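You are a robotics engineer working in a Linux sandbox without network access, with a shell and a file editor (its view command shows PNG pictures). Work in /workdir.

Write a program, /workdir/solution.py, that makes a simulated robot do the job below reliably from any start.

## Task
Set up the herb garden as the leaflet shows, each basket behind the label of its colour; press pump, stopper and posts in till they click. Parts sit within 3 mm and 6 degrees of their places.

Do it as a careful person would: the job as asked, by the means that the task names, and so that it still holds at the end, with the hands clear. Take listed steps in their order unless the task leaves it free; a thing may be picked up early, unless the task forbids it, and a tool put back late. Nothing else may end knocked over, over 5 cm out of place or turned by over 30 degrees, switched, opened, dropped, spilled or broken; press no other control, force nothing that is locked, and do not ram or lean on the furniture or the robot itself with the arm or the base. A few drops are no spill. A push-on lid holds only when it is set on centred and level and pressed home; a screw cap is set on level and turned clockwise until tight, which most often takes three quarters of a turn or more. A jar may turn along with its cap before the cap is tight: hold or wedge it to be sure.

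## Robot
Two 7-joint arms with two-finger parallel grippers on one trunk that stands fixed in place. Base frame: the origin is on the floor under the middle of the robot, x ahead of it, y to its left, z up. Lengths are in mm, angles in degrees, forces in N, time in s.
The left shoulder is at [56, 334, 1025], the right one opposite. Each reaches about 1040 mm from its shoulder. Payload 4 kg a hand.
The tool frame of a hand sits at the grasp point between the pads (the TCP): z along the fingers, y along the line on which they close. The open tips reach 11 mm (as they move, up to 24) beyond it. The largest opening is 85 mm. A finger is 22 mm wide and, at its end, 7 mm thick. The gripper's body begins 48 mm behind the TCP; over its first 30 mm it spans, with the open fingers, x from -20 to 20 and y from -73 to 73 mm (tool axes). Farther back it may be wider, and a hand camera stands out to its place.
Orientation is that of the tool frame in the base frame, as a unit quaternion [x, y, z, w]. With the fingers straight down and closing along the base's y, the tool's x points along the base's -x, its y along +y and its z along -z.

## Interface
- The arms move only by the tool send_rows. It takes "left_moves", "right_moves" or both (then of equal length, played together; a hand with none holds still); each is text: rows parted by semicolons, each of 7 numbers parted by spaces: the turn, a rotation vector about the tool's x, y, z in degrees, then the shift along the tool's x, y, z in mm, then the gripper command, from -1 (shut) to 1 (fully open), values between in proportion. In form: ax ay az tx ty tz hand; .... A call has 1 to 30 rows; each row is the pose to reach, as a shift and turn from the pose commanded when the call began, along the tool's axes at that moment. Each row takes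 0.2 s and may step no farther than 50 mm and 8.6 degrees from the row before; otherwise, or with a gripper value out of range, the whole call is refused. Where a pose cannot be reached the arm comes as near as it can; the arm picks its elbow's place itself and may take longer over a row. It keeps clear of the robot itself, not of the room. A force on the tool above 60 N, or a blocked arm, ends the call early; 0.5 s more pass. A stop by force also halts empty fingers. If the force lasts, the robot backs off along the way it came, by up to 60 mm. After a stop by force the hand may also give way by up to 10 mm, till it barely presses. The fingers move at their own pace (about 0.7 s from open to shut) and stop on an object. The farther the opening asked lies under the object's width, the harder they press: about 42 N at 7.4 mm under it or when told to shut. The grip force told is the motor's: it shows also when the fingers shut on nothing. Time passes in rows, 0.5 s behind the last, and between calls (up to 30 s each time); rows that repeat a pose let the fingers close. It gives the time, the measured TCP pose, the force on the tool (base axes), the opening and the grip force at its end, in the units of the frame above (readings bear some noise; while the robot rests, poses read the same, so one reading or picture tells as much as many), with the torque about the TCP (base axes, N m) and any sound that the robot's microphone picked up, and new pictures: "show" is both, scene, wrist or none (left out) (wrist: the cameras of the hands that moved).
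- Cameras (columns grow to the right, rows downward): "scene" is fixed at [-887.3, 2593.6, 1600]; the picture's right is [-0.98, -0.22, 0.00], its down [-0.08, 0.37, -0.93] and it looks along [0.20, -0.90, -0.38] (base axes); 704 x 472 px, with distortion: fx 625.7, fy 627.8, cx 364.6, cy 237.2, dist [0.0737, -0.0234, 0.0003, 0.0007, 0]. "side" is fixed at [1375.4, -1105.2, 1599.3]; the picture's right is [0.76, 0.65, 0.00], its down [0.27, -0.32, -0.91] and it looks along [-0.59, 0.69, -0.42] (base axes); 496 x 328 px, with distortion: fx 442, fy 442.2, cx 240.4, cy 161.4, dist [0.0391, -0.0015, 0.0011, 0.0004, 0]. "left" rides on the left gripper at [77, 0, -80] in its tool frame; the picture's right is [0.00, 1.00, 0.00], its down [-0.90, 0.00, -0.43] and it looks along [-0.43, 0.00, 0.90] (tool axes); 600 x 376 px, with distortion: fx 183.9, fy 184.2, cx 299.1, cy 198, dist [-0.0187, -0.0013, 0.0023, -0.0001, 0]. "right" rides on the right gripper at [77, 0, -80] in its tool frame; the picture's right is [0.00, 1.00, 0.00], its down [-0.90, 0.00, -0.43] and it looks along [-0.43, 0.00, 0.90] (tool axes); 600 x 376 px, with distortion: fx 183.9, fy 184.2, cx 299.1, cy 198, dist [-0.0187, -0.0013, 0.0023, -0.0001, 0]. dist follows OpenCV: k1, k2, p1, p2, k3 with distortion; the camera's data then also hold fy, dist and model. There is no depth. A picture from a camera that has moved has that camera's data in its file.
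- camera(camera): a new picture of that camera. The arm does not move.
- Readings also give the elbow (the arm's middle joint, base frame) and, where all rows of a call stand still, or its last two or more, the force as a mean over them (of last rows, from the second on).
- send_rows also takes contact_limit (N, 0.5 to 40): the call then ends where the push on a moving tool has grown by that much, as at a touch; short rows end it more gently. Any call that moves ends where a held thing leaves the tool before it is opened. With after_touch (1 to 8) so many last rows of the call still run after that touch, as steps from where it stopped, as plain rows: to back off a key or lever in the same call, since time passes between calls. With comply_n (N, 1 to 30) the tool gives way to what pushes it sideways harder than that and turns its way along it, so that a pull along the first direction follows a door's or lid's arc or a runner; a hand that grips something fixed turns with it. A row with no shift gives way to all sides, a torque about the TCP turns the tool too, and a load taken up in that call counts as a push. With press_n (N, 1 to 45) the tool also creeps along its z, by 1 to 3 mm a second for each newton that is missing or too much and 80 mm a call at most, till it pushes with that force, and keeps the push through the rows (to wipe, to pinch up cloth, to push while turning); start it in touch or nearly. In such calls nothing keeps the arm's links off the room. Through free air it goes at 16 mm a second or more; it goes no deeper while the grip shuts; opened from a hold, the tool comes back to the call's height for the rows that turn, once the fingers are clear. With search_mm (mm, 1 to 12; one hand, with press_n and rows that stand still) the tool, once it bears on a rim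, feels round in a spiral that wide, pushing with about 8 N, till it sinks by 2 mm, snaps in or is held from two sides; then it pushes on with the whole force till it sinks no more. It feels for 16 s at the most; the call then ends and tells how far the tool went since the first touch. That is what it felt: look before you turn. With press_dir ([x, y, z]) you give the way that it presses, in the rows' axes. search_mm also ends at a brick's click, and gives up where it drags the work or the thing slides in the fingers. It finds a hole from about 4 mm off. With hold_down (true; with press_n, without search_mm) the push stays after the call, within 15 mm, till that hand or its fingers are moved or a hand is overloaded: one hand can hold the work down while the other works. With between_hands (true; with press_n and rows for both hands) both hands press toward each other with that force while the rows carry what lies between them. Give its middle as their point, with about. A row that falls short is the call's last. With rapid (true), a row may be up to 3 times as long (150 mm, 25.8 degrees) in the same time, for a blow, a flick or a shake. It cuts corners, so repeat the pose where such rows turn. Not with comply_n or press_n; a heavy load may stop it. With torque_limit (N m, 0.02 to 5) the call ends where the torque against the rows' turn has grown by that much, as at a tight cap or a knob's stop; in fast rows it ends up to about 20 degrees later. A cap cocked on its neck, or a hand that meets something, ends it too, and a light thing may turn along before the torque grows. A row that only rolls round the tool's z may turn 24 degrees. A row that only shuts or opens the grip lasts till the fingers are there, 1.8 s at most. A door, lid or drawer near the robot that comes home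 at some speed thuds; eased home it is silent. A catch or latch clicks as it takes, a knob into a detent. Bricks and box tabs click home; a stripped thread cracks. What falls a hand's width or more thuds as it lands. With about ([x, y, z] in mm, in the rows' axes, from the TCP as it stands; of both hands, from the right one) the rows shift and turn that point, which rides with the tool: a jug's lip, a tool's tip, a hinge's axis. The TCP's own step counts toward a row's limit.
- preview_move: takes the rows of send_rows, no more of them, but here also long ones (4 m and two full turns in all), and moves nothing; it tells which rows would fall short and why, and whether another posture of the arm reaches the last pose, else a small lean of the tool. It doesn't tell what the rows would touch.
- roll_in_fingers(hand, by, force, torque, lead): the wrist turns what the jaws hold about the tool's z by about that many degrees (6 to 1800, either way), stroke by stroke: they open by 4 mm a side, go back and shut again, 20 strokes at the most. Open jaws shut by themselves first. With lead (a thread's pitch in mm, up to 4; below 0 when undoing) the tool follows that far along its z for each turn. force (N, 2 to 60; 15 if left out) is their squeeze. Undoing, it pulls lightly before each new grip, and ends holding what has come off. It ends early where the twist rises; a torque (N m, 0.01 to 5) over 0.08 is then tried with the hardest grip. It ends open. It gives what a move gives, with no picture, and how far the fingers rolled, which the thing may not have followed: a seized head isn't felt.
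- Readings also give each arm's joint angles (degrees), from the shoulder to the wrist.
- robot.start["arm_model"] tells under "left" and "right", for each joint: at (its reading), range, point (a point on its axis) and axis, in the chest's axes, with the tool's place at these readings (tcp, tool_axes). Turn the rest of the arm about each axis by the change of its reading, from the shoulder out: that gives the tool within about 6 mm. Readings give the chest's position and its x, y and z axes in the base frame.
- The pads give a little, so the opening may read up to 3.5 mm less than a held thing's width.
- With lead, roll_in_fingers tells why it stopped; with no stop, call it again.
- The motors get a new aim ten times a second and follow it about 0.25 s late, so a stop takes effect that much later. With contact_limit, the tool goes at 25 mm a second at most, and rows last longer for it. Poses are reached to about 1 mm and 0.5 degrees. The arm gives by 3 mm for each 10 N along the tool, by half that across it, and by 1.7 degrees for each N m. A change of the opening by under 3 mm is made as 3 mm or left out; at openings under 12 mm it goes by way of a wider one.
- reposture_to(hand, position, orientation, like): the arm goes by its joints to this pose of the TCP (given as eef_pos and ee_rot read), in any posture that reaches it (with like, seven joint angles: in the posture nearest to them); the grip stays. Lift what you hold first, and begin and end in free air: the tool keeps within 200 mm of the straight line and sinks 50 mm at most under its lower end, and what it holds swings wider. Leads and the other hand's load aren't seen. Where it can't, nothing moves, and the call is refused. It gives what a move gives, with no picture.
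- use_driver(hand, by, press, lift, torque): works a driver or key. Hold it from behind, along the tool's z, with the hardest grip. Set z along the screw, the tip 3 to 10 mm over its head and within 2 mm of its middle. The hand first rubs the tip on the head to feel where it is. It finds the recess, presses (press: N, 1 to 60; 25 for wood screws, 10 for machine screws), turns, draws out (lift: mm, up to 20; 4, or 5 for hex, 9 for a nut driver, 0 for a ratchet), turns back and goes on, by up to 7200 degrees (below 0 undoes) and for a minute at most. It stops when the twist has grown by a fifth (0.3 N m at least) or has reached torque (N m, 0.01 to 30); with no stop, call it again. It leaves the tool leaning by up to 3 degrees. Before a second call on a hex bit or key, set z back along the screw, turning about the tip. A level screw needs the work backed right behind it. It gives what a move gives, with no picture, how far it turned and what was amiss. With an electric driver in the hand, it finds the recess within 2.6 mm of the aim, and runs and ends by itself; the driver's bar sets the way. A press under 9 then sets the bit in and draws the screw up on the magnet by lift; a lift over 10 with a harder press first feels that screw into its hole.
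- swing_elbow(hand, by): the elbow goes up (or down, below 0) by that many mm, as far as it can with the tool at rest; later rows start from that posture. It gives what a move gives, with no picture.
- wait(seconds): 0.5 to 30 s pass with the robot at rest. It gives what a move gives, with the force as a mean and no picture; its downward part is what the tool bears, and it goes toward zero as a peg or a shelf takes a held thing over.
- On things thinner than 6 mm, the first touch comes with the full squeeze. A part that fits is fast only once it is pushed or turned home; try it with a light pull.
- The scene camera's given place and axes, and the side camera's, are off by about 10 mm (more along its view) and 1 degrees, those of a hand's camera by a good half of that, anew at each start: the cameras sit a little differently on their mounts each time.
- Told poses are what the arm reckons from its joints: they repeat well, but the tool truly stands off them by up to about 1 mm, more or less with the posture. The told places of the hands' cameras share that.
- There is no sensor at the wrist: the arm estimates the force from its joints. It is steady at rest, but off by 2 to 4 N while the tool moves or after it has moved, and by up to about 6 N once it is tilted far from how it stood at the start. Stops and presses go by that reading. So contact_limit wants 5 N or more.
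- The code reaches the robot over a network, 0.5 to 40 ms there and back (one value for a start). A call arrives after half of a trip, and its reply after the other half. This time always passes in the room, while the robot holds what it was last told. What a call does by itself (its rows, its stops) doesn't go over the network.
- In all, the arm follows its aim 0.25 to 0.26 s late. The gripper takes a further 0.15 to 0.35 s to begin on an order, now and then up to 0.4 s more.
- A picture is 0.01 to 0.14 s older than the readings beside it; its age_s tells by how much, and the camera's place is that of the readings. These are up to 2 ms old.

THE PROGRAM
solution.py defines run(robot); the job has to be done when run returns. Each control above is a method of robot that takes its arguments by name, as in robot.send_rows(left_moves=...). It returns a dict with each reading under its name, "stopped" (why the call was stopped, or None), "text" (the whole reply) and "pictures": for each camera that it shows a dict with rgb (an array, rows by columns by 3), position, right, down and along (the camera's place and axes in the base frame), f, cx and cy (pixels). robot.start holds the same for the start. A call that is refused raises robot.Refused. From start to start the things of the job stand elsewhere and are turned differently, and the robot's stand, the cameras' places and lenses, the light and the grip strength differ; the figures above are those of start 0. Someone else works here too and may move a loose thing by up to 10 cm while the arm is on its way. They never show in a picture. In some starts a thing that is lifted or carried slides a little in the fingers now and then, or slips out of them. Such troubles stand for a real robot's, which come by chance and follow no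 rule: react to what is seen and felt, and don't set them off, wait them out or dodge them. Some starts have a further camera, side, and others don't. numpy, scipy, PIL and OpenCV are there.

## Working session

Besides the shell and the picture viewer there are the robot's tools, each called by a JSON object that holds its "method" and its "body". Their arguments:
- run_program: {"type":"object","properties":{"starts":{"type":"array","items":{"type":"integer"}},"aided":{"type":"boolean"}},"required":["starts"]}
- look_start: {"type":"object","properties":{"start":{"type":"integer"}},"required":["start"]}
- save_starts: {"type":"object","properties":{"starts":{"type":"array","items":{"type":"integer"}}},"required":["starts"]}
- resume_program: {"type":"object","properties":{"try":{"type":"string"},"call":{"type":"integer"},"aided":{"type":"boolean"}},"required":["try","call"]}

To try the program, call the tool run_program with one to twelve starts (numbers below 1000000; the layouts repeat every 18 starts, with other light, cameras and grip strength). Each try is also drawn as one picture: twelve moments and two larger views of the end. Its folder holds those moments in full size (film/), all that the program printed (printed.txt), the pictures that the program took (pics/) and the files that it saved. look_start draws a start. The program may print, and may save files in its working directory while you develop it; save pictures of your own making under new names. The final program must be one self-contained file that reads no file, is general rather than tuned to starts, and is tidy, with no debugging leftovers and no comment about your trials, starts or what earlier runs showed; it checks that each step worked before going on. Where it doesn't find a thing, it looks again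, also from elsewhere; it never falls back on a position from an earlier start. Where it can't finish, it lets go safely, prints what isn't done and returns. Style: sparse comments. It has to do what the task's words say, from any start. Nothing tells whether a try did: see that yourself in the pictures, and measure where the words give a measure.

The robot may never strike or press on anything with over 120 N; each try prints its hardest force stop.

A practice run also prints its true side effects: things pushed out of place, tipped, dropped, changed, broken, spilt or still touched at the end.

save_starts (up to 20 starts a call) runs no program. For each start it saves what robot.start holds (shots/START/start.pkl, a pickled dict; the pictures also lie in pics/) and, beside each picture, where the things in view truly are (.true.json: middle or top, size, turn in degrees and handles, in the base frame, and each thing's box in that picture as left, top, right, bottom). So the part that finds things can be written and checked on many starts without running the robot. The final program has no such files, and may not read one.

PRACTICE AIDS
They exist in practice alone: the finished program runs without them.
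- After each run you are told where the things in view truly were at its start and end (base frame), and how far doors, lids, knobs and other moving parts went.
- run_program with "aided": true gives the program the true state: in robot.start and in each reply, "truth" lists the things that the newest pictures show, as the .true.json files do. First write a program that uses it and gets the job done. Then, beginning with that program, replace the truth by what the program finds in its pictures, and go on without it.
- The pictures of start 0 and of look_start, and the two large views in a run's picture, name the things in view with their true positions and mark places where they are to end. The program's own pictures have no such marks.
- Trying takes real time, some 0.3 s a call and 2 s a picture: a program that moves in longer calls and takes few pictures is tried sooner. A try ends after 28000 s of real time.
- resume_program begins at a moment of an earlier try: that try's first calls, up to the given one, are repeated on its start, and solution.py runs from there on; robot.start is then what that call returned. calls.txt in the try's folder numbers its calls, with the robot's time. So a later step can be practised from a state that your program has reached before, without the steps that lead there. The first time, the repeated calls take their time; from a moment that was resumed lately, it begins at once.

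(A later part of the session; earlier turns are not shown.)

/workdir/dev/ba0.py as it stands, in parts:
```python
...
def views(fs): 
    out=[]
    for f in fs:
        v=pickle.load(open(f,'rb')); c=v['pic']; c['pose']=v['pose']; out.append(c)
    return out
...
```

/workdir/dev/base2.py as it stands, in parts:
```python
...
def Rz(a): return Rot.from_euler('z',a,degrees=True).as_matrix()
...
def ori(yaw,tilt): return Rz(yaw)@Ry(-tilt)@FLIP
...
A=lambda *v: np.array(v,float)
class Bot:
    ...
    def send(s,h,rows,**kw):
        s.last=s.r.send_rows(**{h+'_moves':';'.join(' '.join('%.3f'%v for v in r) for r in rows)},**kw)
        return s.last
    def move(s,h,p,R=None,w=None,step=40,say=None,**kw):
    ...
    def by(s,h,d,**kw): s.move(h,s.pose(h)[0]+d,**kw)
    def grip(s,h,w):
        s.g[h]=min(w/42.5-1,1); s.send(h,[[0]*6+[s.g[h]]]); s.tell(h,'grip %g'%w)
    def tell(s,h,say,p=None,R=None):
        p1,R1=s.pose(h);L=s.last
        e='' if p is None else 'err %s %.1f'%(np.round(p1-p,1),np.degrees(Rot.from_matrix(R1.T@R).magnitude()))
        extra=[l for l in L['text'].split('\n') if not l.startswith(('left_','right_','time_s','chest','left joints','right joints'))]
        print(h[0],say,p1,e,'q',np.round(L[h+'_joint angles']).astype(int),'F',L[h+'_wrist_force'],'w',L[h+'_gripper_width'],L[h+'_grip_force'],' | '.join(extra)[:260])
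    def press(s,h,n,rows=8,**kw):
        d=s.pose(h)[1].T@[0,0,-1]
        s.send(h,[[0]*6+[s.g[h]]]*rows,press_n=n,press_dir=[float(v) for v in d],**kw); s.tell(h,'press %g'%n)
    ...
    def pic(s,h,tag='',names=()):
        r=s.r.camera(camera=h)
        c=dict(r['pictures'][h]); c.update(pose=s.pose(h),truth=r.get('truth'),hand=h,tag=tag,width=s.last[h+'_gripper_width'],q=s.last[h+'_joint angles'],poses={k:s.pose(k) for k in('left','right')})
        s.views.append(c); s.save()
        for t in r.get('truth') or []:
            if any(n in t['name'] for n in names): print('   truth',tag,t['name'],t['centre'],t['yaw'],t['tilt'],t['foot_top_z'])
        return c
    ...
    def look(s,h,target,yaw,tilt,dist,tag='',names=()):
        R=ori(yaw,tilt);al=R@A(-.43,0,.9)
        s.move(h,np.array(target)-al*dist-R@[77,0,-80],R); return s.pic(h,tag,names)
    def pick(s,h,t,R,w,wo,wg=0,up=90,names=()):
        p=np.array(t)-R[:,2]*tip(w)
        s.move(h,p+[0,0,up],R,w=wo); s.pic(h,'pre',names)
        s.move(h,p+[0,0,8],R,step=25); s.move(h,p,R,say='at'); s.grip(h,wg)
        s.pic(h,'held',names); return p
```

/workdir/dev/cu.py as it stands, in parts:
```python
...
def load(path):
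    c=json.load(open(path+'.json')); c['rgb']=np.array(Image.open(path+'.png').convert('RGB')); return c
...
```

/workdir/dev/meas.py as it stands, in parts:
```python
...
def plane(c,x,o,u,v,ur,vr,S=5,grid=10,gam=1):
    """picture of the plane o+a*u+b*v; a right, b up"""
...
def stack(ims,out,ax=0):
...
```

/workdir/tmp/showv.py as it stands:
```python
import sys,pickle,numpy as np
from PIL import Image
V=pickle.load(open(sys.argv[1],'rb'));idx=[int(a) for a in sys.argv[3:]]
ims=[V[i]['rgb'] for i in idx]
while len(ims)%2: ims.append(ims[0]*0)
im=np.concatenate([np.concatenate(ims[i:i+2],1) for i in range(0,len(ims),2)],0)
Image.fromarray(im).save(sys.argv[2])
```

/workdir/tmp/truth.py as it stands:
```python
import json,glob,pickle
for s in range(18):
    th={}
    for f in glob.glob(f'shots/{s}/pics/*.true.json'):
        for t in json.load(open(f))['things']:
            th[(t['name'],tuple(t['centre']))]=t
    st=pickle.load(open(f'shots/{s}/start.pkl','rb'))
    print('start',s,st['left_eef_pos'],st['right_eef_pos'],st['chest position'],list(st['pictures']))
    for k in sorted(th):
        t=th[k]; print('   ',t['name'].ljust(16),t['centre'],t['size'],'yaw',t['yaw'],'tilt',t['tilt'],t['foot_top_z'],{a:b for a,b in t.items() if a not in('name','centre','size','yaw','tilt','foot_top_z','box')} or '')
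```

```bash
cd /workdir; cut -c1-150 runs/013_start0/printed.txt | grep -v -e ' pre ' -e 'truth over' -e ' over ' | awk '!/truth/ || !/(531|639|640|850|685)\.0, (56|-321|-253|-84|-190)\.0/' | head -80; python - <<'E'
import pickle
V=pickle.load(open('/workdir/runs/013_start0/views.pkl','rb'));print([(i,v['tag']) for i,v in enumerate(V)])
E
```

```text
['stopped', 'text', 'time_s', 'left_eef_pos', 'left_ee_rot', 'left_wrist_force', 'left_mean force', 'left_wrist_torque', 'left_gripper_width', 'left_g
r at [ 768.5 -112.5  796.2] err [ 0.5 -0.5 -0.7] 0.4 q [ 22  55  -1  81  61  16 -78] F [-0.5, -0.8, -1.6] w 50.4 0.1 
r grip 30 [ 768.4 -112.4  796.4]  q [ 22  55  -1  81  61  16 -78] F [-0.5, -0.6, -1.7] w 36.8 32.7 
   truth held basil basket [775.0, -113.0, 757.0] 5.0 1 [732.0, 782.0]
r lift [ 768.  -112.3  946.8] err [-0.4  0.1  0.4] 0.2 q [ 13  44 -18  75  49  35 -56] F [0.4, 2.3, -0.6] w 36.8 32.4 
r near [734.6 195.3 840.4] err [ 0.1 -0.2  0.5] 0.4 q [ 30  67 -28  49  51  36 -37] F [0.3, 1.7, 0.8] w 36.8 32.8 
   truth near basil basket [741.0, 198.0, 801.0] 35.0 1 [776.0, 825.0]
r touch [734.3 196.2 829.2] err [-0.2  0.7  0.3] 0.1 q [ 31  68 -27  49  52  35 -39] F [0.4, 0.1, 1.6] w 36.8 32.3 
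   truth touch basil basket [741.0, 199.0, 790.0] 35.0 0 [765.0, 814.0]
r grip 50 [734.1 195.9 828.5]  q [ 31  68 -27  49  52  35 -39] F [0.7, 0.6, 0.7] w 49.6 0.1 
r off [734.1 196.5 898.6] err [0.  0.6 0.1] 0.2 q [ 31  64 -30  45  48  42 -33] F [0.2, -1.3, 0.5] w 49.6 0.1 
   truth done basil basket [740.0, 199.0, 789.0] 35.0 0 [765.0, 814.0]
r at [ 757.9 -197.4  796.9] err [-0.1 -0.4  0. ] 0.3 q [ 19  51   7  90  69   4 -84] F [0.4, -0.7, -0.9] w 49.6 0.0 
r grip 30 [ 757.9 -197.4  797.2]  q [ 19  51   7  90  69   4 -84] F [0.3, -0.8, -0.9] w 36.8 32.7 
   truth held thyme basket [765.0, -198.0, 757.0] -90.0 1 [732.0, 782.0]
r lift [ 758.6 -197.   946.9] err [ 0.7  0.4 -0.3] 0.0 q [  1  40 -23  84  52  30 -54] F [0.3, 1.2, -1.3] w 36.8 33.3 
r near [734.6 131.8 839.2] err [ 0.1  0.3 -0.7] 0.4 q [ 24  62 -28  62  56  30 -42] F [-0.1, -1.3, -0.9] w 36.8 32.6 
   truth near thyme basket [741.0, 135.0, 799.0] -60.0 1 [774.0, 823.0]
r touch [735.3 131.5 830.4] err [ 0.8 -0.   1.5] 0.4 q [ 24  63 -28  62  56  28 -42] F [-0.6, -1.4, 1.1] w 36.8 33.2 
   truth touch thyme basket [742.0, 135.0, 790.0] -60.0 1 [765.0, 815.0]
r grip 50 [734.5 130.9 829.5]  q [ 24  62 -28  62  56  28 -43] F [-0.3, 0.3, -0.6] w 50.0 0.0 
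r off [735.  130.9 899.7] err [0.5 0.  0.2] 0.1 q [ 22  59 -34  59  54  36 -37] F [0.8, -1.0, -1.6] w 50.0 0.0 
   truth done thyme basket [742.0, 134.0, 789.0] -60.0 0 [765.0, 814.0]
r at [758.7 -52.6 797.6] err [0.7 0.4 0.7] 0.4 q [ 23  57  -9  77  67  25 -84] F [1.4, 1.1, 0.6] w 50.0 0.1 
r grip 30 [758.7 -52.6 797.7]  q [ 23  57  -9  77  67  25 -84] F [1.4, 1.1, 0.7] w 36.8 33.0 
   truth held dill basket [765.0, -53.0, 756.0] -90.0 0 [732.0, 781.0]
r lift [758.9 -53.  947.1] err [ 0.2 -0.4 -0.6] 0.1 q [ 18  46 -21  70  53  41 -62] F [1.5, 1.4, -0.6] w 36.8 33.0 
r near [734.   67.9 840.4] err [ 0.  -0.7  0.5] 0.2 q [ 24  57 -21  71  60  27 -59] F [0.3, -0.3, -0.6] w 36.8 32.4 
   truth near dill basket [741.0, 69.0, 799.0] -70.0 0 [775.0, 824.0]
r touch [733.9  69.5 830.6] err [-0.1  0.9  1.7] 0.3 q [ 24  58 -21  71  63  26 -61] F [0.6, 0.5, 1.0] w 36.8 32.3 
   truth touch dill basket [740.0, 71.0, 789.0] -70.0 0 [765.0, 814.0]
r grip 50 [734.2  69.1 829. ]  q [ 24  58 -21  71  63  26 -61] F [1.3, 0.5, 0.4] w 49.6 0.0 
r off [734.   68.7 899.6] err [-0.2 -0.4  0.6] 0.0 q [ 21  53 -27  68  57  34 -52] F [0.7, 0.7, -1.8] w 50.0 0.1 
   truth done dill basket [740.0, 71.0, 789.0] -70.0 0 [765.0, 814.0]
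r at [666.9 -82.  795.3] err [-0.5  0.   0.6] 0.4 q [  32   48    2   99   95   17 -121] F [1.2, 1.4, 0.4] w 39.6 0.1 
r grip 21 [666.9 -82.  795.2]  q [  32   48    2   99   95   17 -121] F [1.1, 1.3, 0.4] w 22.4 4.2 
   truth held peat plug [676.0, -82.0, 756.0] -13.0 1 [732.0, 779.0]
r lift [666.3 -82.1 945.3] err [-0.6 -0.1  0.1] 0.0 q [ 18  35 -20  93  62  34 -78] F [1.6, 2.5, -0.6] w 22.4 4.4 
r near [734.  195.6 842.6] err [ 0.1  0.4 -0.1] 0.3 q [ 29  68 -34  48  58  38 -40] F [-0.2, -0.8, -0.2] w 22.4 4.9 
   truth near peat plug [741.0, 199.0, 803.0] 17.0 0 [779.0, 827.0]
r touch [734.  195.5 839.6] err [0.1 0.3 7.9] 0.4 q [ 29  68 -33  49  58  37 -41] F [0.8, 0.2, 0.6] w 22.4 4.3 stopped in row 2 (right hand): the forc
   truth touch peat plug [742.0, 199.0, 800.0] 17.0 0 [776.0, 824.0]
r grip 36 [734.  195.5 839.5]  q [ 29  68 -33  49  58  37 -41] F [0.8, 0.3, 0.4] w 36.0 0.1 
r off [733.9 195.2 908.9] err [-0.1 -0.3 -0.6] 0.0 q [ 29  64 -36  46  54  44 -35] F [-1.4, -1.7, -1.4] w 36.0 0.0 
   truth done peat plug [741.0, 197.0, 792.0] 22.0 0 [769.0, 816.0]
r at [526.3  52.  759.4] err [ 0.7 -0.9  0.5] 0.2 q [  25   53  -27  112  132   32 -132] F [0.4, -1.0, -0.5] w 62.0 0.1 
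r grip 43 [526.1  52.6 759.1]  q [  26   53  -26  112  131   32 -132] F [1.4, -0.1, 0.8] w 44.0 4.0 
   truth held clear dome [532.0, 55.0, 747.0] -124.0 1 [731.0, 763.0]
r lift [526.5  51.9 909. ] err [ 0.4 -0.7 -0.1] 0.0 q [ 30  32 -20 108  80  19 -87] F [1.2, 1.1, -0.5] w 44.0 3.2 
r near [734.6 196.3 839.5] err [-0.5  0.4 -0.4] 0.1 q [ 29  68 -34  48  59  38 -41] F [0.2, 0.1, -1.3] w 44.0 3.3 
   truth near clear dome [740.0, 199.0, 827.0] -124.0 2 [812.0, 843.0]
r touch [735.8 196.1 830.8] err [0.7 0.2 1.9] 0.4 q [ 29  69 -34  49  59  37 -42] F [0.7, 0.3, 1.7] w 44.8 6.8 
   truth touch clear dome [742.0, 198.0, 819.0] -124.0 0 [804.0, 834.0]
r grip 56 [735.5 196.  828.7]  q [ 29  69 -34  48  59  38 -41] F [-1.3, -0.3, -1.5] w 56.4 0.1 
r off [735.6 195.7 899.5] err [ 0.1 -0.3  0.8] 0.3 q [ 28  65 -39  45  57  45 -36] F [1.5, -1.2, -0.8] w 56.4 0.1 
   truth done clear dome [741.0, 199.0, 819.0] -124.0 0 [804.0, 834.0]
[(0, 'pre'), (1, 'held'), (2, 'over'), (3, 'near'), (4, 'touch'), (5, 'done'), (6, 'pre'), (7, 'held'), (8, 'over'), (9, 'near'), (10, 'touch'), (11, 'done'), (12, 'pre'), (13, 'held'), (14, 'over'), (15, 'near'), (16, 'touch'), (17, 'done'), (18, 'pre'), (19, 'held'), (20, 'over'), (21, 'near'), (22, 'touch'), (23, 'done'), (24, 'pre'), (25, 'held'), (26, 'over'), (27, 'near'), (28, 'touch'), (29, 'done')]
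```

```bash
cd /workdir; python tmp/showv.py runs/013_start0/views.pkl tmp/a.png 1 2 19 20 23 25 26 29; tail -1 runs/013_start0/calls.txt
```

```text
211 268.1 s camera
```

View /workdir/tmp/a.png

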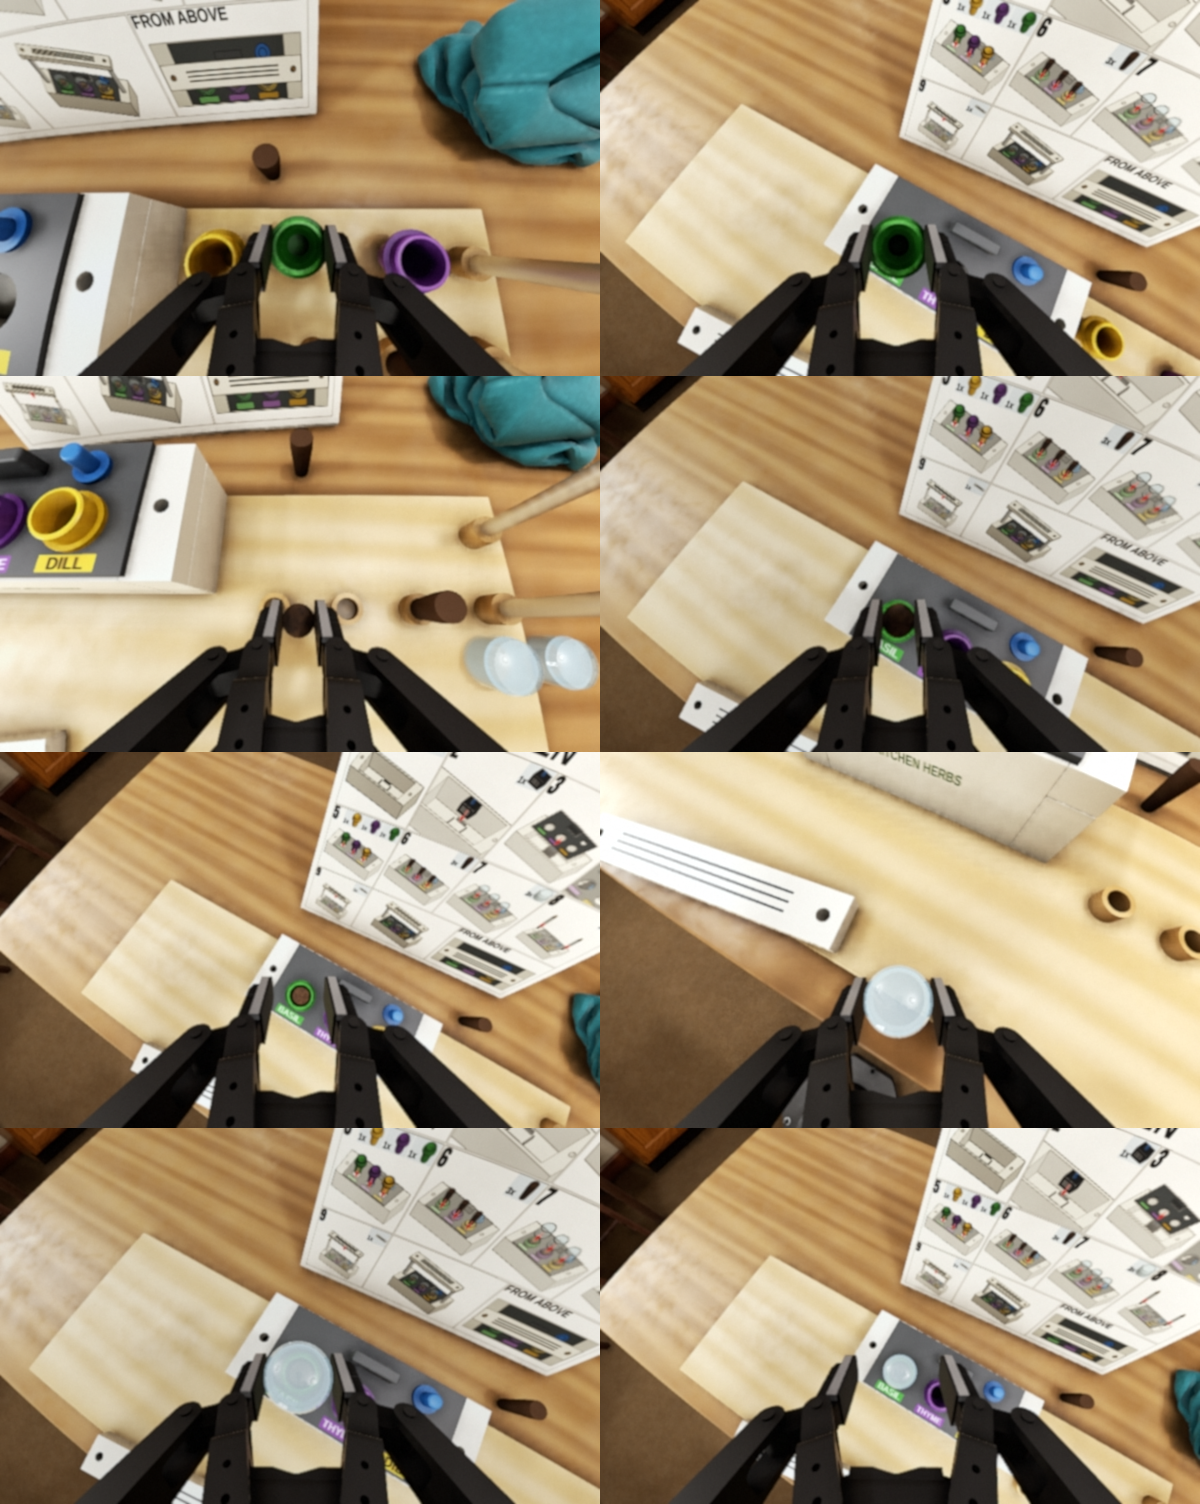

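```bash
cd /workdir
cat > dev/e5.py <<'E'
def run(robot):
    b=Bot(robot); h='right'
    def put(N,p,R,wo,press=0):
        b.move(h,p+[0,0,60],R,say='over'); b.pic(h,'over',N)
        b.move(h,p+[0,0,22],R,say='near',step=20); b.pic(h,'near',N)
        b.move(h,p+[0,0,-3],R,contact_limit=6,say='touch',step=10); b.pic(h,'touch',N)
        for n in press or ():
            b.press(h,n); b.pic(h,'press',N)
            if 'heard' in b.last: break
        b.grip(h,wo); b.by(h,[0,0,3],say='tiny'); b.by(h,[0,0,70],say='off'); b.move(h,p+[0,0,130],R); b.pic(h,'done',N)
    N=['post']
    for S,G,yaw,tilt in((A(685,-263,732),A(754,254,783),35,50),(A(760,-263,732),A(754,16,783),20,35)):
        R=ori(0,tilt); b.move(h,[600,-200,1000],R)
        p=b.pick(h,S+A(0,0,105)+R[:,2]*12,R,15,36,names=N); c=R.T@(S-p)
        b.by(h,[0,0,150],say='lift'); b.pic(h,'lift',N)
        if yaw==35:
            b.move(h,A(620,60,930)-R@c,R)
            b.look('left',[620,60,945],-90,115,125,'edge',N)
            b.look('left',[620,160,1040],-90,115,125,'edge2',N)
            b.move('left',[450,350,1000],ori(0,30));b.move('left',[450,550,1050],ori(0,15))
        R=ori(yaw,tilt)
        put(N,G-R@c,R,36,(8,15,25,35,45))
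    R=ori(0,38); b.move(h,[600,-190,960],R)
    b.pick(h,A(685,-190,732)+A(7,0,40),R,23,40,names=[]); b.grip(h,40); b.by(h,[0,0,100])
    b.pick(h,A(640,-253,732)+A(7,0,10),R,45,56,names=[]); b.grip(h,56); b.by(h,[0,0,150])
    b.move(h,[450,-550,1050],ori(0,15))
E
cat dev/base2.py dev/e5.py > solution.py
```

```text
(no output)
```

{"method": "resume_program", "body": {"try": "runs/013_start0", "call": 211, "aided": true}}

```text
start 0: the program ran to its end; ended at 367 s after 77 calls; force stops 0; side effects: hg sponge2 broken; picture: runs/014_start0/film.png
truly, at the start (base frame, mm): grow deck middle [740.0, 415.0, 746.0], turned -90.0 degrees; basil basket middle [775.0, -112.0, 756.0], turned 5.0 degrees; peat plug middle [675.0, -82.0, 755.0], turned -13.0 degrees; clear dome middle [531.0, 56.0, 747.0], turned -124.0 degrees; thyme basket middle [765.0, -197.0, 756.0], turned -90.0 degrees; peat plug middle [850.0, -84.0, 743.0], turned -42.0 degrees; clear dome middle [640.0, -253.0, 747.0], turned -7.0 degrees; dill basket middle [765.0, -53.0, 756.0], turned -90.0 degrees; peat plug middle [685.0, -190.0, 755.0], turned -90.0 degrees; clear dome middle [639.0, -321.0, 735.0], turned 75.0 degrees; light bar middle [537.0, 251.0, 740.0], turned -81.0 degrees; water pump middle [639.0, 253.0, 745.0], turned 113.0 degrees; filler stopper middle [656.0, 460.0, 743.0], turned 152.0 degrees; lamp post middle [760.0, -263.0, 801.0], turned -90.0 degrees; lamp post middle [685.0, -263.0, 801.0], turned -90.0 degrees; garden board middle [670.0, 135.0, 735.0], turned -90.0 degrees
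truly, at the end (base frame, mm): grow deck middle [755.0, 134.0, 804.0], turned -90.0 degrees; basil basket middle [741.0, 198.0, 789.0], turned 35.0 degrees; peat plug middle [741.0, 198.0, 792.0], turned 22.0 degrees; clear dome middle [741.0, 199.0, 819.0], turned -124.0 degrees; thyme basket middle [742.0, 134.0, 789.0], turned -60.0 degrees; peat plug middle [850.0, -84.0, 743.0], turned -42.0 degrees; clear dome middle [640.0, -254.0, 747.0], turned -8.0 degrees; dill basket middle [740.0, 71.0, 789.0], turned -70.0 degrees; peat plug middle [685.0, -190.0, 755.0], turned -89.0 degrees; clear dome middle [639.0, -321.0, 735.0], turned 75.0 degrees; light bar middle [537.0, 251.0, 740.0], turned -81.0 degrees; filler stopper middle [784.0, 70.0, 807.0], turned 151.0 degrees; lamp post middle [754.0, 16.0, 848.0], turned -70.0 degrees; lamp post middle [755.0, 254.0, 848.0], turned -50.0 degrees
 w 14.8 41.9 
   truth over lamp post [755.0, 16.0, 913.0] -69.0 1 [844.0, 982.0]
   truth over lamp post [754.0, 254.0, 848.0] -50.0 0 [779.0, 917.0]
r near [747.8  13.8 919.9] err [0.3 0.1 0.1] 0.3 q [ 11  54 -39  67  58  41 -44] F [-0.5, 0.5, -1.1] w 14.8 41.7 
   truth near lamp post [755.0, 15.0, 874.0] -70.0 0 [805.0, 943.0]
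   truth near lamp post [754.0, 254.0, 848.0] -50.0 0 [779.0, 917.0]
r touch [747.4  13.  895.1] err [-0.1 -0.7  0.3] 0.5 q [ 11  55 -38  69  61  39 -48] F [1.2, 1.3, 0.2] w 14.8 41.9 
   truth touch lamp post [754.0, 15.0, 849.0] -70.0 1 [780.0, 918.0]
   truth touch lamp post [754.0, 254.0, 848.0] -50.0 0 [779.0, 917.0]
r press 8 [748.   13.7 894.9]  q [ 11  55 -38  69  61  38 -48] F [-0.3, 0.4, 7.4] w 14.8 41.7 
   truth press lamp post [755.0, 16.0, 849.0] -70.0 1 [780.0, 918.0]
   truth press lamp post [754.0, 254.0, 848.0] -50.0 0 [779.0, 917.0]
r press 15 [749.5  14.8 894.7]  q [ 11  55 -37  70  62  37 -48] F [-0.8, -2.7, 13.7] w 14.8 41.9 
   truth press lamp post [756.0, 16.0, 849.0] -70.0 1 [780.0, 918.0]
   truth press lamp post [754.0, 254.0, 848.0] -50.0 0 [779.0, 917.0]
r press 25 [748.9  14.6 893.7]  q [ 11  55 -37  70  62  36 -50] F [-6.4, -5.3, 24.8] w 14.8 41.4 heard: snap
   truth press lamp post [756.0, 16.0, 848.0] -70.0 1 [779.0, 917.0]
   truth press lamp post [755.0, 254.0, 848.0] -50.0 0 [779.0, 917.0]
r grip 36 [747.9  14.3 893.4]  q [ 12  54 -36  71  62  36 -50] F [0.4, 0.7, -1.3] w 36.4 0.1 
r tiny [747.   13.3 872. ] err [ -0.9  -1.  -24.4] 1.3 q [ 12  56 -36  70  62  35 -50] F [-0.6, 0.6, -1.6] w 36.4 0.0 
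r off [747.3  12.9 942.1] err [ 0.3 -0.4  0.1] 0.0 q [ 10  52 -40  66  56  43 -42] F [-0.4, 0.5, -0.1] w 36.4 0.1 
   truth done lamp post [754.0, 16.0, 848.0] -70.0 0 [779.0, 917.0]
   truth done lamp post [755.0, 254.0, 848.0] -50.0 0 [779.0, 917.0]
r at [ 677.6 -190.1  790.6] err [ 0.2 -0.1 -0.1] 0.3 q [   5   49  -20  106  117   26 -124] F [0.7, 0.5, -1.3] w 40.4 0.0 
r grip 0 [ 677.5 -190.1  790.7]  q [   5   49  -20  106  117   26 -124] F [0.6, 0.3, -1.1] w 18.4 41.9 
r grip 40 [ 677.5 -190.2  790.7]  q [   5   49  -20  106  117   26 -124] F [0.6, 0.3, -1.3] w 40.0 0.0 
r at [ 634.2 -253.2  758.5] err [ 0.4 -0.2 -0.4] 0.2 q [ -11   54  -32  117  135   37 -132] F [0.5, 0.4, 1.3] w 56.0 0.0 
r grip 0 [ 634.  -253.2  758.9]  q [ -11   54  -32  117  135   37 -132] F [0.5, 0.3, 1.3] w 40.0 39.1 
r grip 56 [ 633.9 -253.2  758.9]  q [ -11   54  -32  117  135   37 -132] F [0.5, 0.3, 1.2] w 56.0 0.0
```

```bash
cd /workdir; cut -c1-150 runs/014_start0/printed.txt | grep -v -e ' pre ' -e 'truth over' -e ' over ' | awk '!/truth/ || !/(760.0, -263.0, 801)/' | head -44; python - <<'E'
import pickle
V=pickle.load(open('/workdir/runs/014_start0/views.pkl','rb'));print([(i,v['tag']) for i,v in enumerate(V)])
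E
python tmp/showv.py runs/014_start0/views.pkl tmp/a.png 0 1 2 3 4 6
```

```text
r at [ 675.8 -262.9  844.1] err [-0.   0.1 -0.6] 0.5 q [ -10   46  -29  118  146   40 -143] F [0.9, 0.0, -2.4] w 36.4 0.1 
r grip 0 [ 675.6 -262.9  845.4]  q [ -10   46  -29  118  146   40 -143] F [1.2, 0.5, -0.9] w 14.8 41.7 
   truth held lamp post [685.0, -264.0, 801.0] -90.0 0 [732.0, 870.0]
r lift [ 676.1 -261.9  994.8] err [ 0.5  1.  -0.6] 0.2 q [   4   23   -9  112  112   12 -117] F [0.9, 1.8, -0.2] w 14.8 41.6 
   truth lift lamp post [686.0, -263.0, 951.0] -90.0 0 [882.0, 1020.0]
   truth edge lamp post [619.0, 59.0, 999.0] -86.0 0 [930.0, 1068.0]
   truth edge2 lamp post [619.0, 59.0, 999.0] -86.0 0 [930.0, 1068.0]
r near [745.7 249.  918.2] err [-0.8  0.3  0.5] 0.3 q [ 29  66 -40  49  72  32 -46] F [0.0, -1.1, -1.0] w 14.8 42.0 
   truth near lamp post [752.0, 252.0, 874.0] -51.0 0 [805.0, 943.0]
r touch [746.9 248.9 904.6] err [ 0.4  0.2 11.9] 0.3 q [ 29  67 -38  49  73  31 -48] F [0.8, -1.3, -0.8] w 14.8 41.7 stopped in row 3 (right hand): th
   truth touch lamp post [754.0, 253.0, 860.0] -50.0 1 [791.0, 929.0]
r press 8 [747.  249.  893.4]  q [ 30  68 -36  50  74  29 -50] F [-0.7, 0.3, 7.2] w 14.8 41.3 
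   truth press lamp post [754.0, 253.0, 849.0] -50.0 1 [780.0, 918.0]
r press 15 [747.  249.4 893.1]  q [ 30  68 -36  50  74  29 -51] F [-3.2, -3.1, 13.0] w 14.8 41.9 
   truth press lamp post [754.0, 253.0, 849.0] -50.0 1 [780.0, 918.0]
r press 25 [747.7 250.2 892.2]  q [ 30  67 -34  51  76  27 -54] F [-6.7, -6.5, 23.8] w 14.8 41.9 heard: snap
   truth press lamp post [755.0, 254.0, 848.0] -50.0 0 [779.0, 917.0]
r grip 36 [747.7 250.2 892. ]  q [ 30  67 -33  51  75  26 -55] F [0.3, -1.0, -0.3] w 36.4 0.0 
r tiny [746.5 249.3 863.6] err [ -1.2  -0.9 -31.4] 1.6 q [ 31  69 -33  50  75  26 -54] F [-0.8, -1.1, -1.7] w 36.4 0.0 
r off [746.  248.5 933.8] err [-0.5 -0.8  0.2] 0.5 q [ 30  65 -38  48  68  32 -44] F [-0.7, -0.5, -1.1] w 36.4 0.1 
   truth done lamp post [754.0, 254.0, 848.0] -50.0 0 [779.0, 917.0]
r at [ 752.8 -263.4  846.7] err [-0.3 -0.4 -0.1] 0.4 q [ -6  48 -24  89  68  22 -64] F [0.5, 1.5, 0.3] w 36.4 0.1 
r grip 0 [ 752.8 -263.4  846.6]  q [ -6  48 -24  89  68  22 -64] F [0.6, 1.6, 0.3] w 14.8 41.7 
   truth held lamp post [760.0, -264.0, 801.0] -90.0 1 [732.0, 870.0]
   truth held lamp post [754.0, 254.0, 848.0] -50.0 0 [779.0, 917.0]
r lift [ 752.3 -263.6  996.6] err [-0.5 -0.2  0. ] 0.1 q [-15  40 -41  79  50  42 -42] F [-0.1, 3.0, -0.9] w 14.8 42.0 
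   truth lift lamp post [760.0, -264.0, 951.0] -90.0 0 [882.0, 1020.0]
   truth lift lamp post [754.0, 254.0, 848.0] -50.0 0 [779.0, 917.0]
r near [747.8  13.8 919.9] err [0.3 0.1 0.1] 0.3 q [ 11  54 -39  67  58  41 -44] F [-0.5, 0.5, -1.1] w 14.8 41.7 
   truth near lamp post [755.0, 15.0, 874.0] -70.0 0 [805.0, 943.0]
   truth near lamp post [754.0, 254.0, 848.0] -50.0 0 [779.0, 917.0]
r touch [747.4  13.  895.1] err [-0.1 -0.7  0.3] 0.5 q [ 11  55 -38  69  61  39 -48] F [1.2, 1.3, 0.2] w 14.8 41.9 
   truth touch lamp post [754.0, 15.0, 849.0] -70.0 1 [780.0, 918.0]
   truth touch lamp post [754.0, 254.0, 848.0] -50.0 0 [779.0, 917.0]
r press 8 [748.   13.7 894.9]  q [ 11  55 -38  69  61  38 -48] F [-0.3, 0.4, 7.4] w 14.8 41.7 
   truth press lamp post [755.0, 16.0, 849.0] -70.0 1 [780.0, 918.0]
   truth press lamp post [754.0, 254.0, 848.0] -50.0 0 [779.0, 917.0]
r press 15 [749.5  14.8 894.7]  q [ 11  55 -37  70  62  37 -48] F [-0.8, -2.7, 13.7] w 14.8 41.9 
   truth press lamp post [756.0, 16.0, 849.0] -70.0 1 [780.0, 918.0]
   truth press lamp post [754.0, 254.0, 848.0] -50.0 0 [779.0, 917.0]
r press 25 [748.9  14.6 893.7]  q [ 11  55 -37  70  62  36 -50] F [-6.4, -5.3, 24.8] w 14.8 41.4 heard: snap
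   truth press lamp post [756.0, 16.0, 848.0] -70.0 1 [779.0, 917.0]
   truth press lamp post [755.0, 254.0, 848.0] -50.0 0 [779.0, 917.0]
r grip 36 [747.9  14.3 893.4]  q [ 12  54 -36  71  62  36 -50] F [0.4, 0.7, -1.3] w 36.4 0.1 
[(0, 'pre'), (1, 'held'), (2, 'lift'), (3, 'edge'), (4, 'edge2'), (5, 'over'), (6, 'near'), (7, 'touch'), (8, 'press'), (9, 'press'), (10, 'press'), (11, 'done'), (12, 'pre'), (13, 'held'), (14, 'lift'), (15, 'over'), (16, 'near'), (17, 'touch'), (18, 'press'), (19, 'press'), (20, 'press'), (21, 'done'), (22, 'pre'), (23, 'held'), (24, 'pre'), (25, 'held')]
```

View /workdir/tmp/a.png

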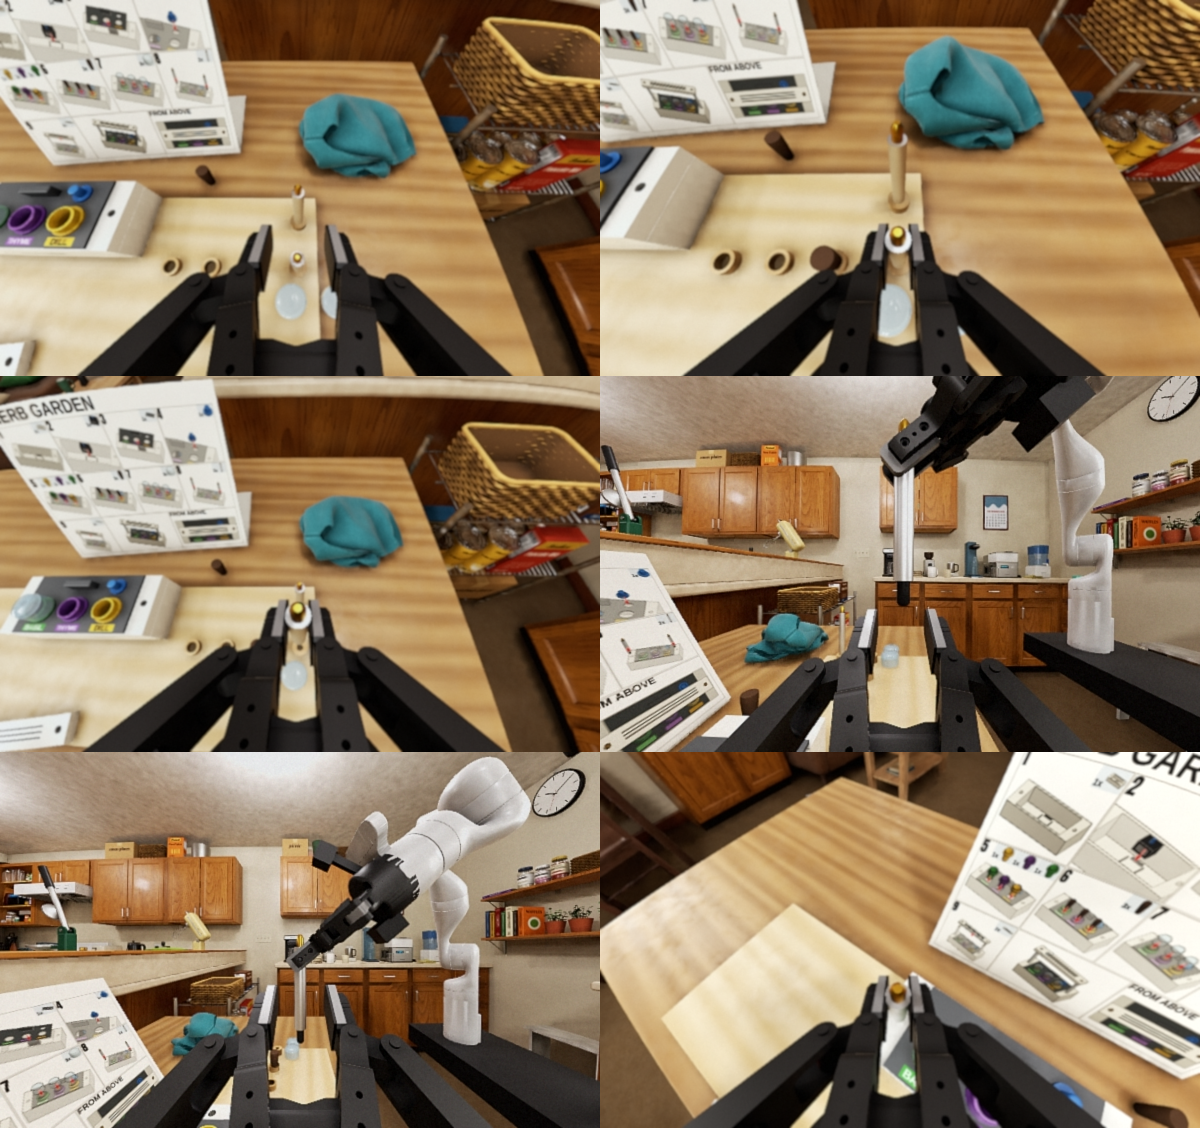

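```bash
cd /workdir
tail -1 runs/014_start0/calls.txt; python tmp/truth.py | grep -e 'light bar' -e deck | cut -c1-90; python - <<'E'
import sys;sys.path.insert(0,'dev')
from meas import *
V=pickle.load(open('runs/014_start0/views.pkl','rb'));W=pickle.load(open('runs/010_start0/views.pkl','rb'))
ims=[]
c=V[4];p,R=c['poses']['right'];ims.append(plane(c,CAL[0,'left'],p,R[:,0],-R[:,2],(-90,120),(-40,230),S=3,grid=20,gam=.5))
c=W[6];p,R=c['poses']['left'];ims.append(plane(c,CAL[0,'right'],p,R[:,1],-R[:,2],(-90,90),(-40,230),S=3,grid=20,gam=.5))
c=V[3];p,R=c['poses']['right'];ims.append(plane(c,CAL[0,'left'],[619.3,59.3,930],[1,0,0],[0,0,1],(-20,20),(-10,150),S=5,grid=10,gam=.7))
stack(ims,'tmp/a.png',1)
E
cat > dev/e6.py <<'E'
def run(robot):
    b=Bot(robot); h='left'; N=['bar']
    B=A(537,251,732); R=ori(9-90,45)
    b.move(h,[540,300,950],R)
    p=b.pick(h,B+A(0,0,9)+Rz(9-90)@A(9,0,0),R,44,62,names=N); c=R.T@(B-p)
    b.by(h,[0,0,210],say='lift'); b.pic(h,'lift',N)
    R=ori(-90,45); p=A(754.3,135,902)-R@c
    b.move(h,p+[0,0,45],R,say='over'); b.pic(h,'over',N)
    b.move(h,p+[0,0,20],R,say='near'); b.pic(h,'near',N+['post'])
    b.move(h,p+[0,0,-3],R,contact_limit=6,say='touch',step=10); b.pic(h,'touch',N)
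    for k in range(3):
        d=R.T@(A(0,0,-1)+np.cos(np.radians(45))*R[:,2])*1.5
        b.send(h,[[0,0,0,*d,-1]]*3); b.tell(h,'push')
    print(b.last['text'])
    b.send(h,[[0,0,0,*(-3*d),-1]]*3); b.tell(h,'back')
    b.grip(h,62); b.by(h,[0,0,3],say='tiny'); b.by(h,[0,0,70],say='off'); b.pic(h,'done',N)
    b.move(h,[450,550,1050],ori(0,15))
    h='right';R=ori(0,38); b.move(h,[700,-100,960],R)
    b.pick(h,A(850,-84,720)+A(7,0,40),ori(15,42),23,40,wg=19,names=[]); b.grip(h,40); b.by(h,[0,0,100])
E
cat dev/base2.py dev/e6.py > solution.py
```

```text
288 366.9 s send_rows
    grow deck        [740.0, 415.0, 746.0] [208.0, 106.0, 29.0] yaw -90.0 tilt 0 [732.0, 7
    light bar        [537.0, 251.0, 740.0] [270.0, 44.0, 16.0] yaw -81.0 tilt 0 [732.0, 74
    grow deck        [755.0, 499.0, 746.0] [208.0, 106.0, 29.0] yaw -27.0 tilt 0 [732.0, 7
    light bar        [570.0, 405.0, 740.0] [270.0, 44.0, 16.0] yaw -90.0 tilt 0 [732.0, 74
    grow deck        [740.0, 365.0, 746.0] [208.0, 106.0, 29.0] yaw -90.0 tilt 0 [732.0, 7
    light bar        [567.0, 240.0, 740.0] [270.0, 44.0, 16.0] yaw -92.0 tilt 0 [732.0, 74
    grow deck        [740.0, 315.0, 746.0] [208.0, 106.0, 29.0] yaw -90.0 tilt 0 [732.0, 7
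    light bar        [521.0, 254.0, 737.0] [270.0, 44.0, 16.0] yaw 94.0 tilt 20 [719.0, 75
    grow deck        [746.0, 436.0, 746.0] [208.0, 106.0, 29.0] yaw -101.0 tilt 0 [732.0, 
    light bar        [539.0, 355.0, 740.0] [270.0, 44.0, 16.0] yaw -89.0 tilt 0 [732.0, 74
    grow deck        [695.0, 361.0, 746.0] [208.0, 106.0, 29.0] yaw -72.0 tilt 0 [732.0, 7
    light bar        [570.0, 255.0, 740.0] [270.0, 44.0, 16.0] yaw -90.0 tilt 0 [732.0, 74
    grow deck        [753.0, 359.0, 746.0] [208.0, 106.0, 29.0] yaw 36.0 tilt 0 [732.0, 76
    light bar        [547.0, 283.0, 740.0] [270.0, 44.0, 16.0] yaw -98.0 tilt 0 [732.0, 74
    grow deck        [742.0, 402.0, 746.0] [208.0, 106.0, 29.0] yaw 104.0 tilt 0 [732.0, 7
    light bar        [570.0, 355.0, 740.0] [270.0, 44.0, 16.0] yaw -90.0 tilt 0 [732.0, 74
    grow deck        [781.0, 348.0, 745.0] [208.0, 106.0, 29.0] yaw 94.0 tilt 6 [722.0, 76
    light bar        [639.0, 352.0, 740.0] [270.0, 44.0, 16.0] yaw -93.0 tilt 0 [732.0, 74
    grow deck        [785.0, 379.0, 746.0] [208.0, 106.0, 29.0] yaw -171.0 tilt 0 [732.0, 
    light bar        [558.0, 368.0, 740.0] [270.0, 44.0, 16.0] yaw 94.0 tilt 0 [732.0, 748
    grow deck        [740.0, 315.0, 746.0] [208.0, 106.0, 29.0] yaw -90.0 tilt 0 [732.0, 7
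    light bar        [570.0, 305.0, 740.0] [270.0, 44.0, 16.0] yaw -90.0 tilt 0 [732.0, 74
    grow deck        [737.0, 197.0, 746.0] [208.0, 106.0, 29.0] yaw -92.0 tilt 0 [732.0, 7
    light bar        [570.0, 205.0, 740.0] [270.0, 44.0, 16.0] yaw -90.0 tilt 0 [732.0, 74
    grow deck        [765.0, 284.0, 746.0] [208.0, 106.0, 29.0] yaw -117.0 tilt 0 [732.0, 
    light bar        [539.0, 242.0, 740.0] [270.0, 44.0, 16.0] yaw 81.0 tilt 0 [732.0, 748
    grow deck        [740.0, 415.0, 746.0] [208.0, 106.0, 29.0] yaw -90.0 tilt 0 [732.0, 7
    light bar        [566.0, 494.0, 740.0] [270.0, 44.0, 16.0] yaw 95.0 tilt 0 [732.0, 748
    grow deck        [754.0, 439.0, 746.0] [208.0, 106.0, 29.0] yaw -11.0 tilt 0 [732.0, 7
    light bar        [570.0, 355.0, 740.0] [270.0, 44.0, 16.0] yaw -90.0 tilt 0 [732.0, 74
    grow deck        [742.0, 314.0, 746.0] [208.0, 106.0, 29.0] yaw -90.0 tilt 0 [732.0, 7
    light bar        [570.0, 205.0, 740.0] [270.0, 44.0, 16.0] yaw -90.0 tilt 0 [732.0, 74
    grow deck        [739.0, 418.0, 746.0] [208.0, 106.0, 29.0] yaw -92.0 tilt 0 [732.0, 7
    light bar        [570.0, 355.0, 740.0] [270.0, 44.0, 16.0] yaw -90.0 tilt 0 [732.0, 74
    grow deck        [684.0, 394.0, 746.0] [208.0, 106.0, 29.0] yaw -35.0 tilt 0 [732.0, 7
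    light bar        [520.0, 215.0, 736.0] [270.0, 44.0, 16.0] yaw -91.0 tilt 23 [719.0, 7
```

View /workdir/tmp/a.png

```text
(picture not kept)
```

```bash
cd /workdir
tail -22 solution.py
```

```text
        s.move(h,p+[0,0,up],R,w=wo); s.pic(h,'pre',names)
        s.move(h,p+[0,0,8],R,step=25); s.move(h,p,R,say='at'); s.grip(h,wg)
        s.pic(h,'held',names); return p
def run(robot):
    b=Bot(robot); h='left'; N=['bar']
    B=A(537,251,732); R=ori(9-90,45)
    b.move(h,[540,300,950],R)
    p=b.pick(h,B+A(0,0,9)+Rz(9-90)@A(9,0,0),R,44,62,names=N); c=R.T@(B-p)
    b.by(h,[0,0,210],say='lift'); b.pic(h,'lift',N)
    R=ori(-90,45); p=A(754.3,135,902)-R@c
    b.move(h,p+[0,0,45],R,say='over'); b.pic(h,'over',N)
    b.move(h,p+[0,0,20],R,say='near'); b.pic(h,'near',N+['post'])
    b.move(h,p+[0,0,-3],R,contact_limit=6,say='touch',step=10); b.pic(h,'touch',N)
    for k in range(3):
        d=R.T@(A(0,0,-1)+np.cos(np.radians(45))*R[:,2])*1.5
        b.send(h,[[0,0,0,*d,-1]]*3); b.tell(h,'push')
    print(b.last['text'])
    b.send(h,[[0,0,0,*(-3*d),-1]]*3); b.tell(h,'back')
    b.grip(h,62); b.by(h,[0,0,3],say='tiny'); b.by(h,[0,0,70],say='off'); b.pic(h,'done',N)
    b.move(h,[450,550,1050],ori(0,15))
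    h='right';R=ori(0,38); b.move(h,[700,-100,960],R)
    b.pick(h,A(850,-84,720)+A(7,0,40),ori(15,42),23,40,wg=19,names=[]); b.grip(h,40); b.by(h,[0,0,100])
```

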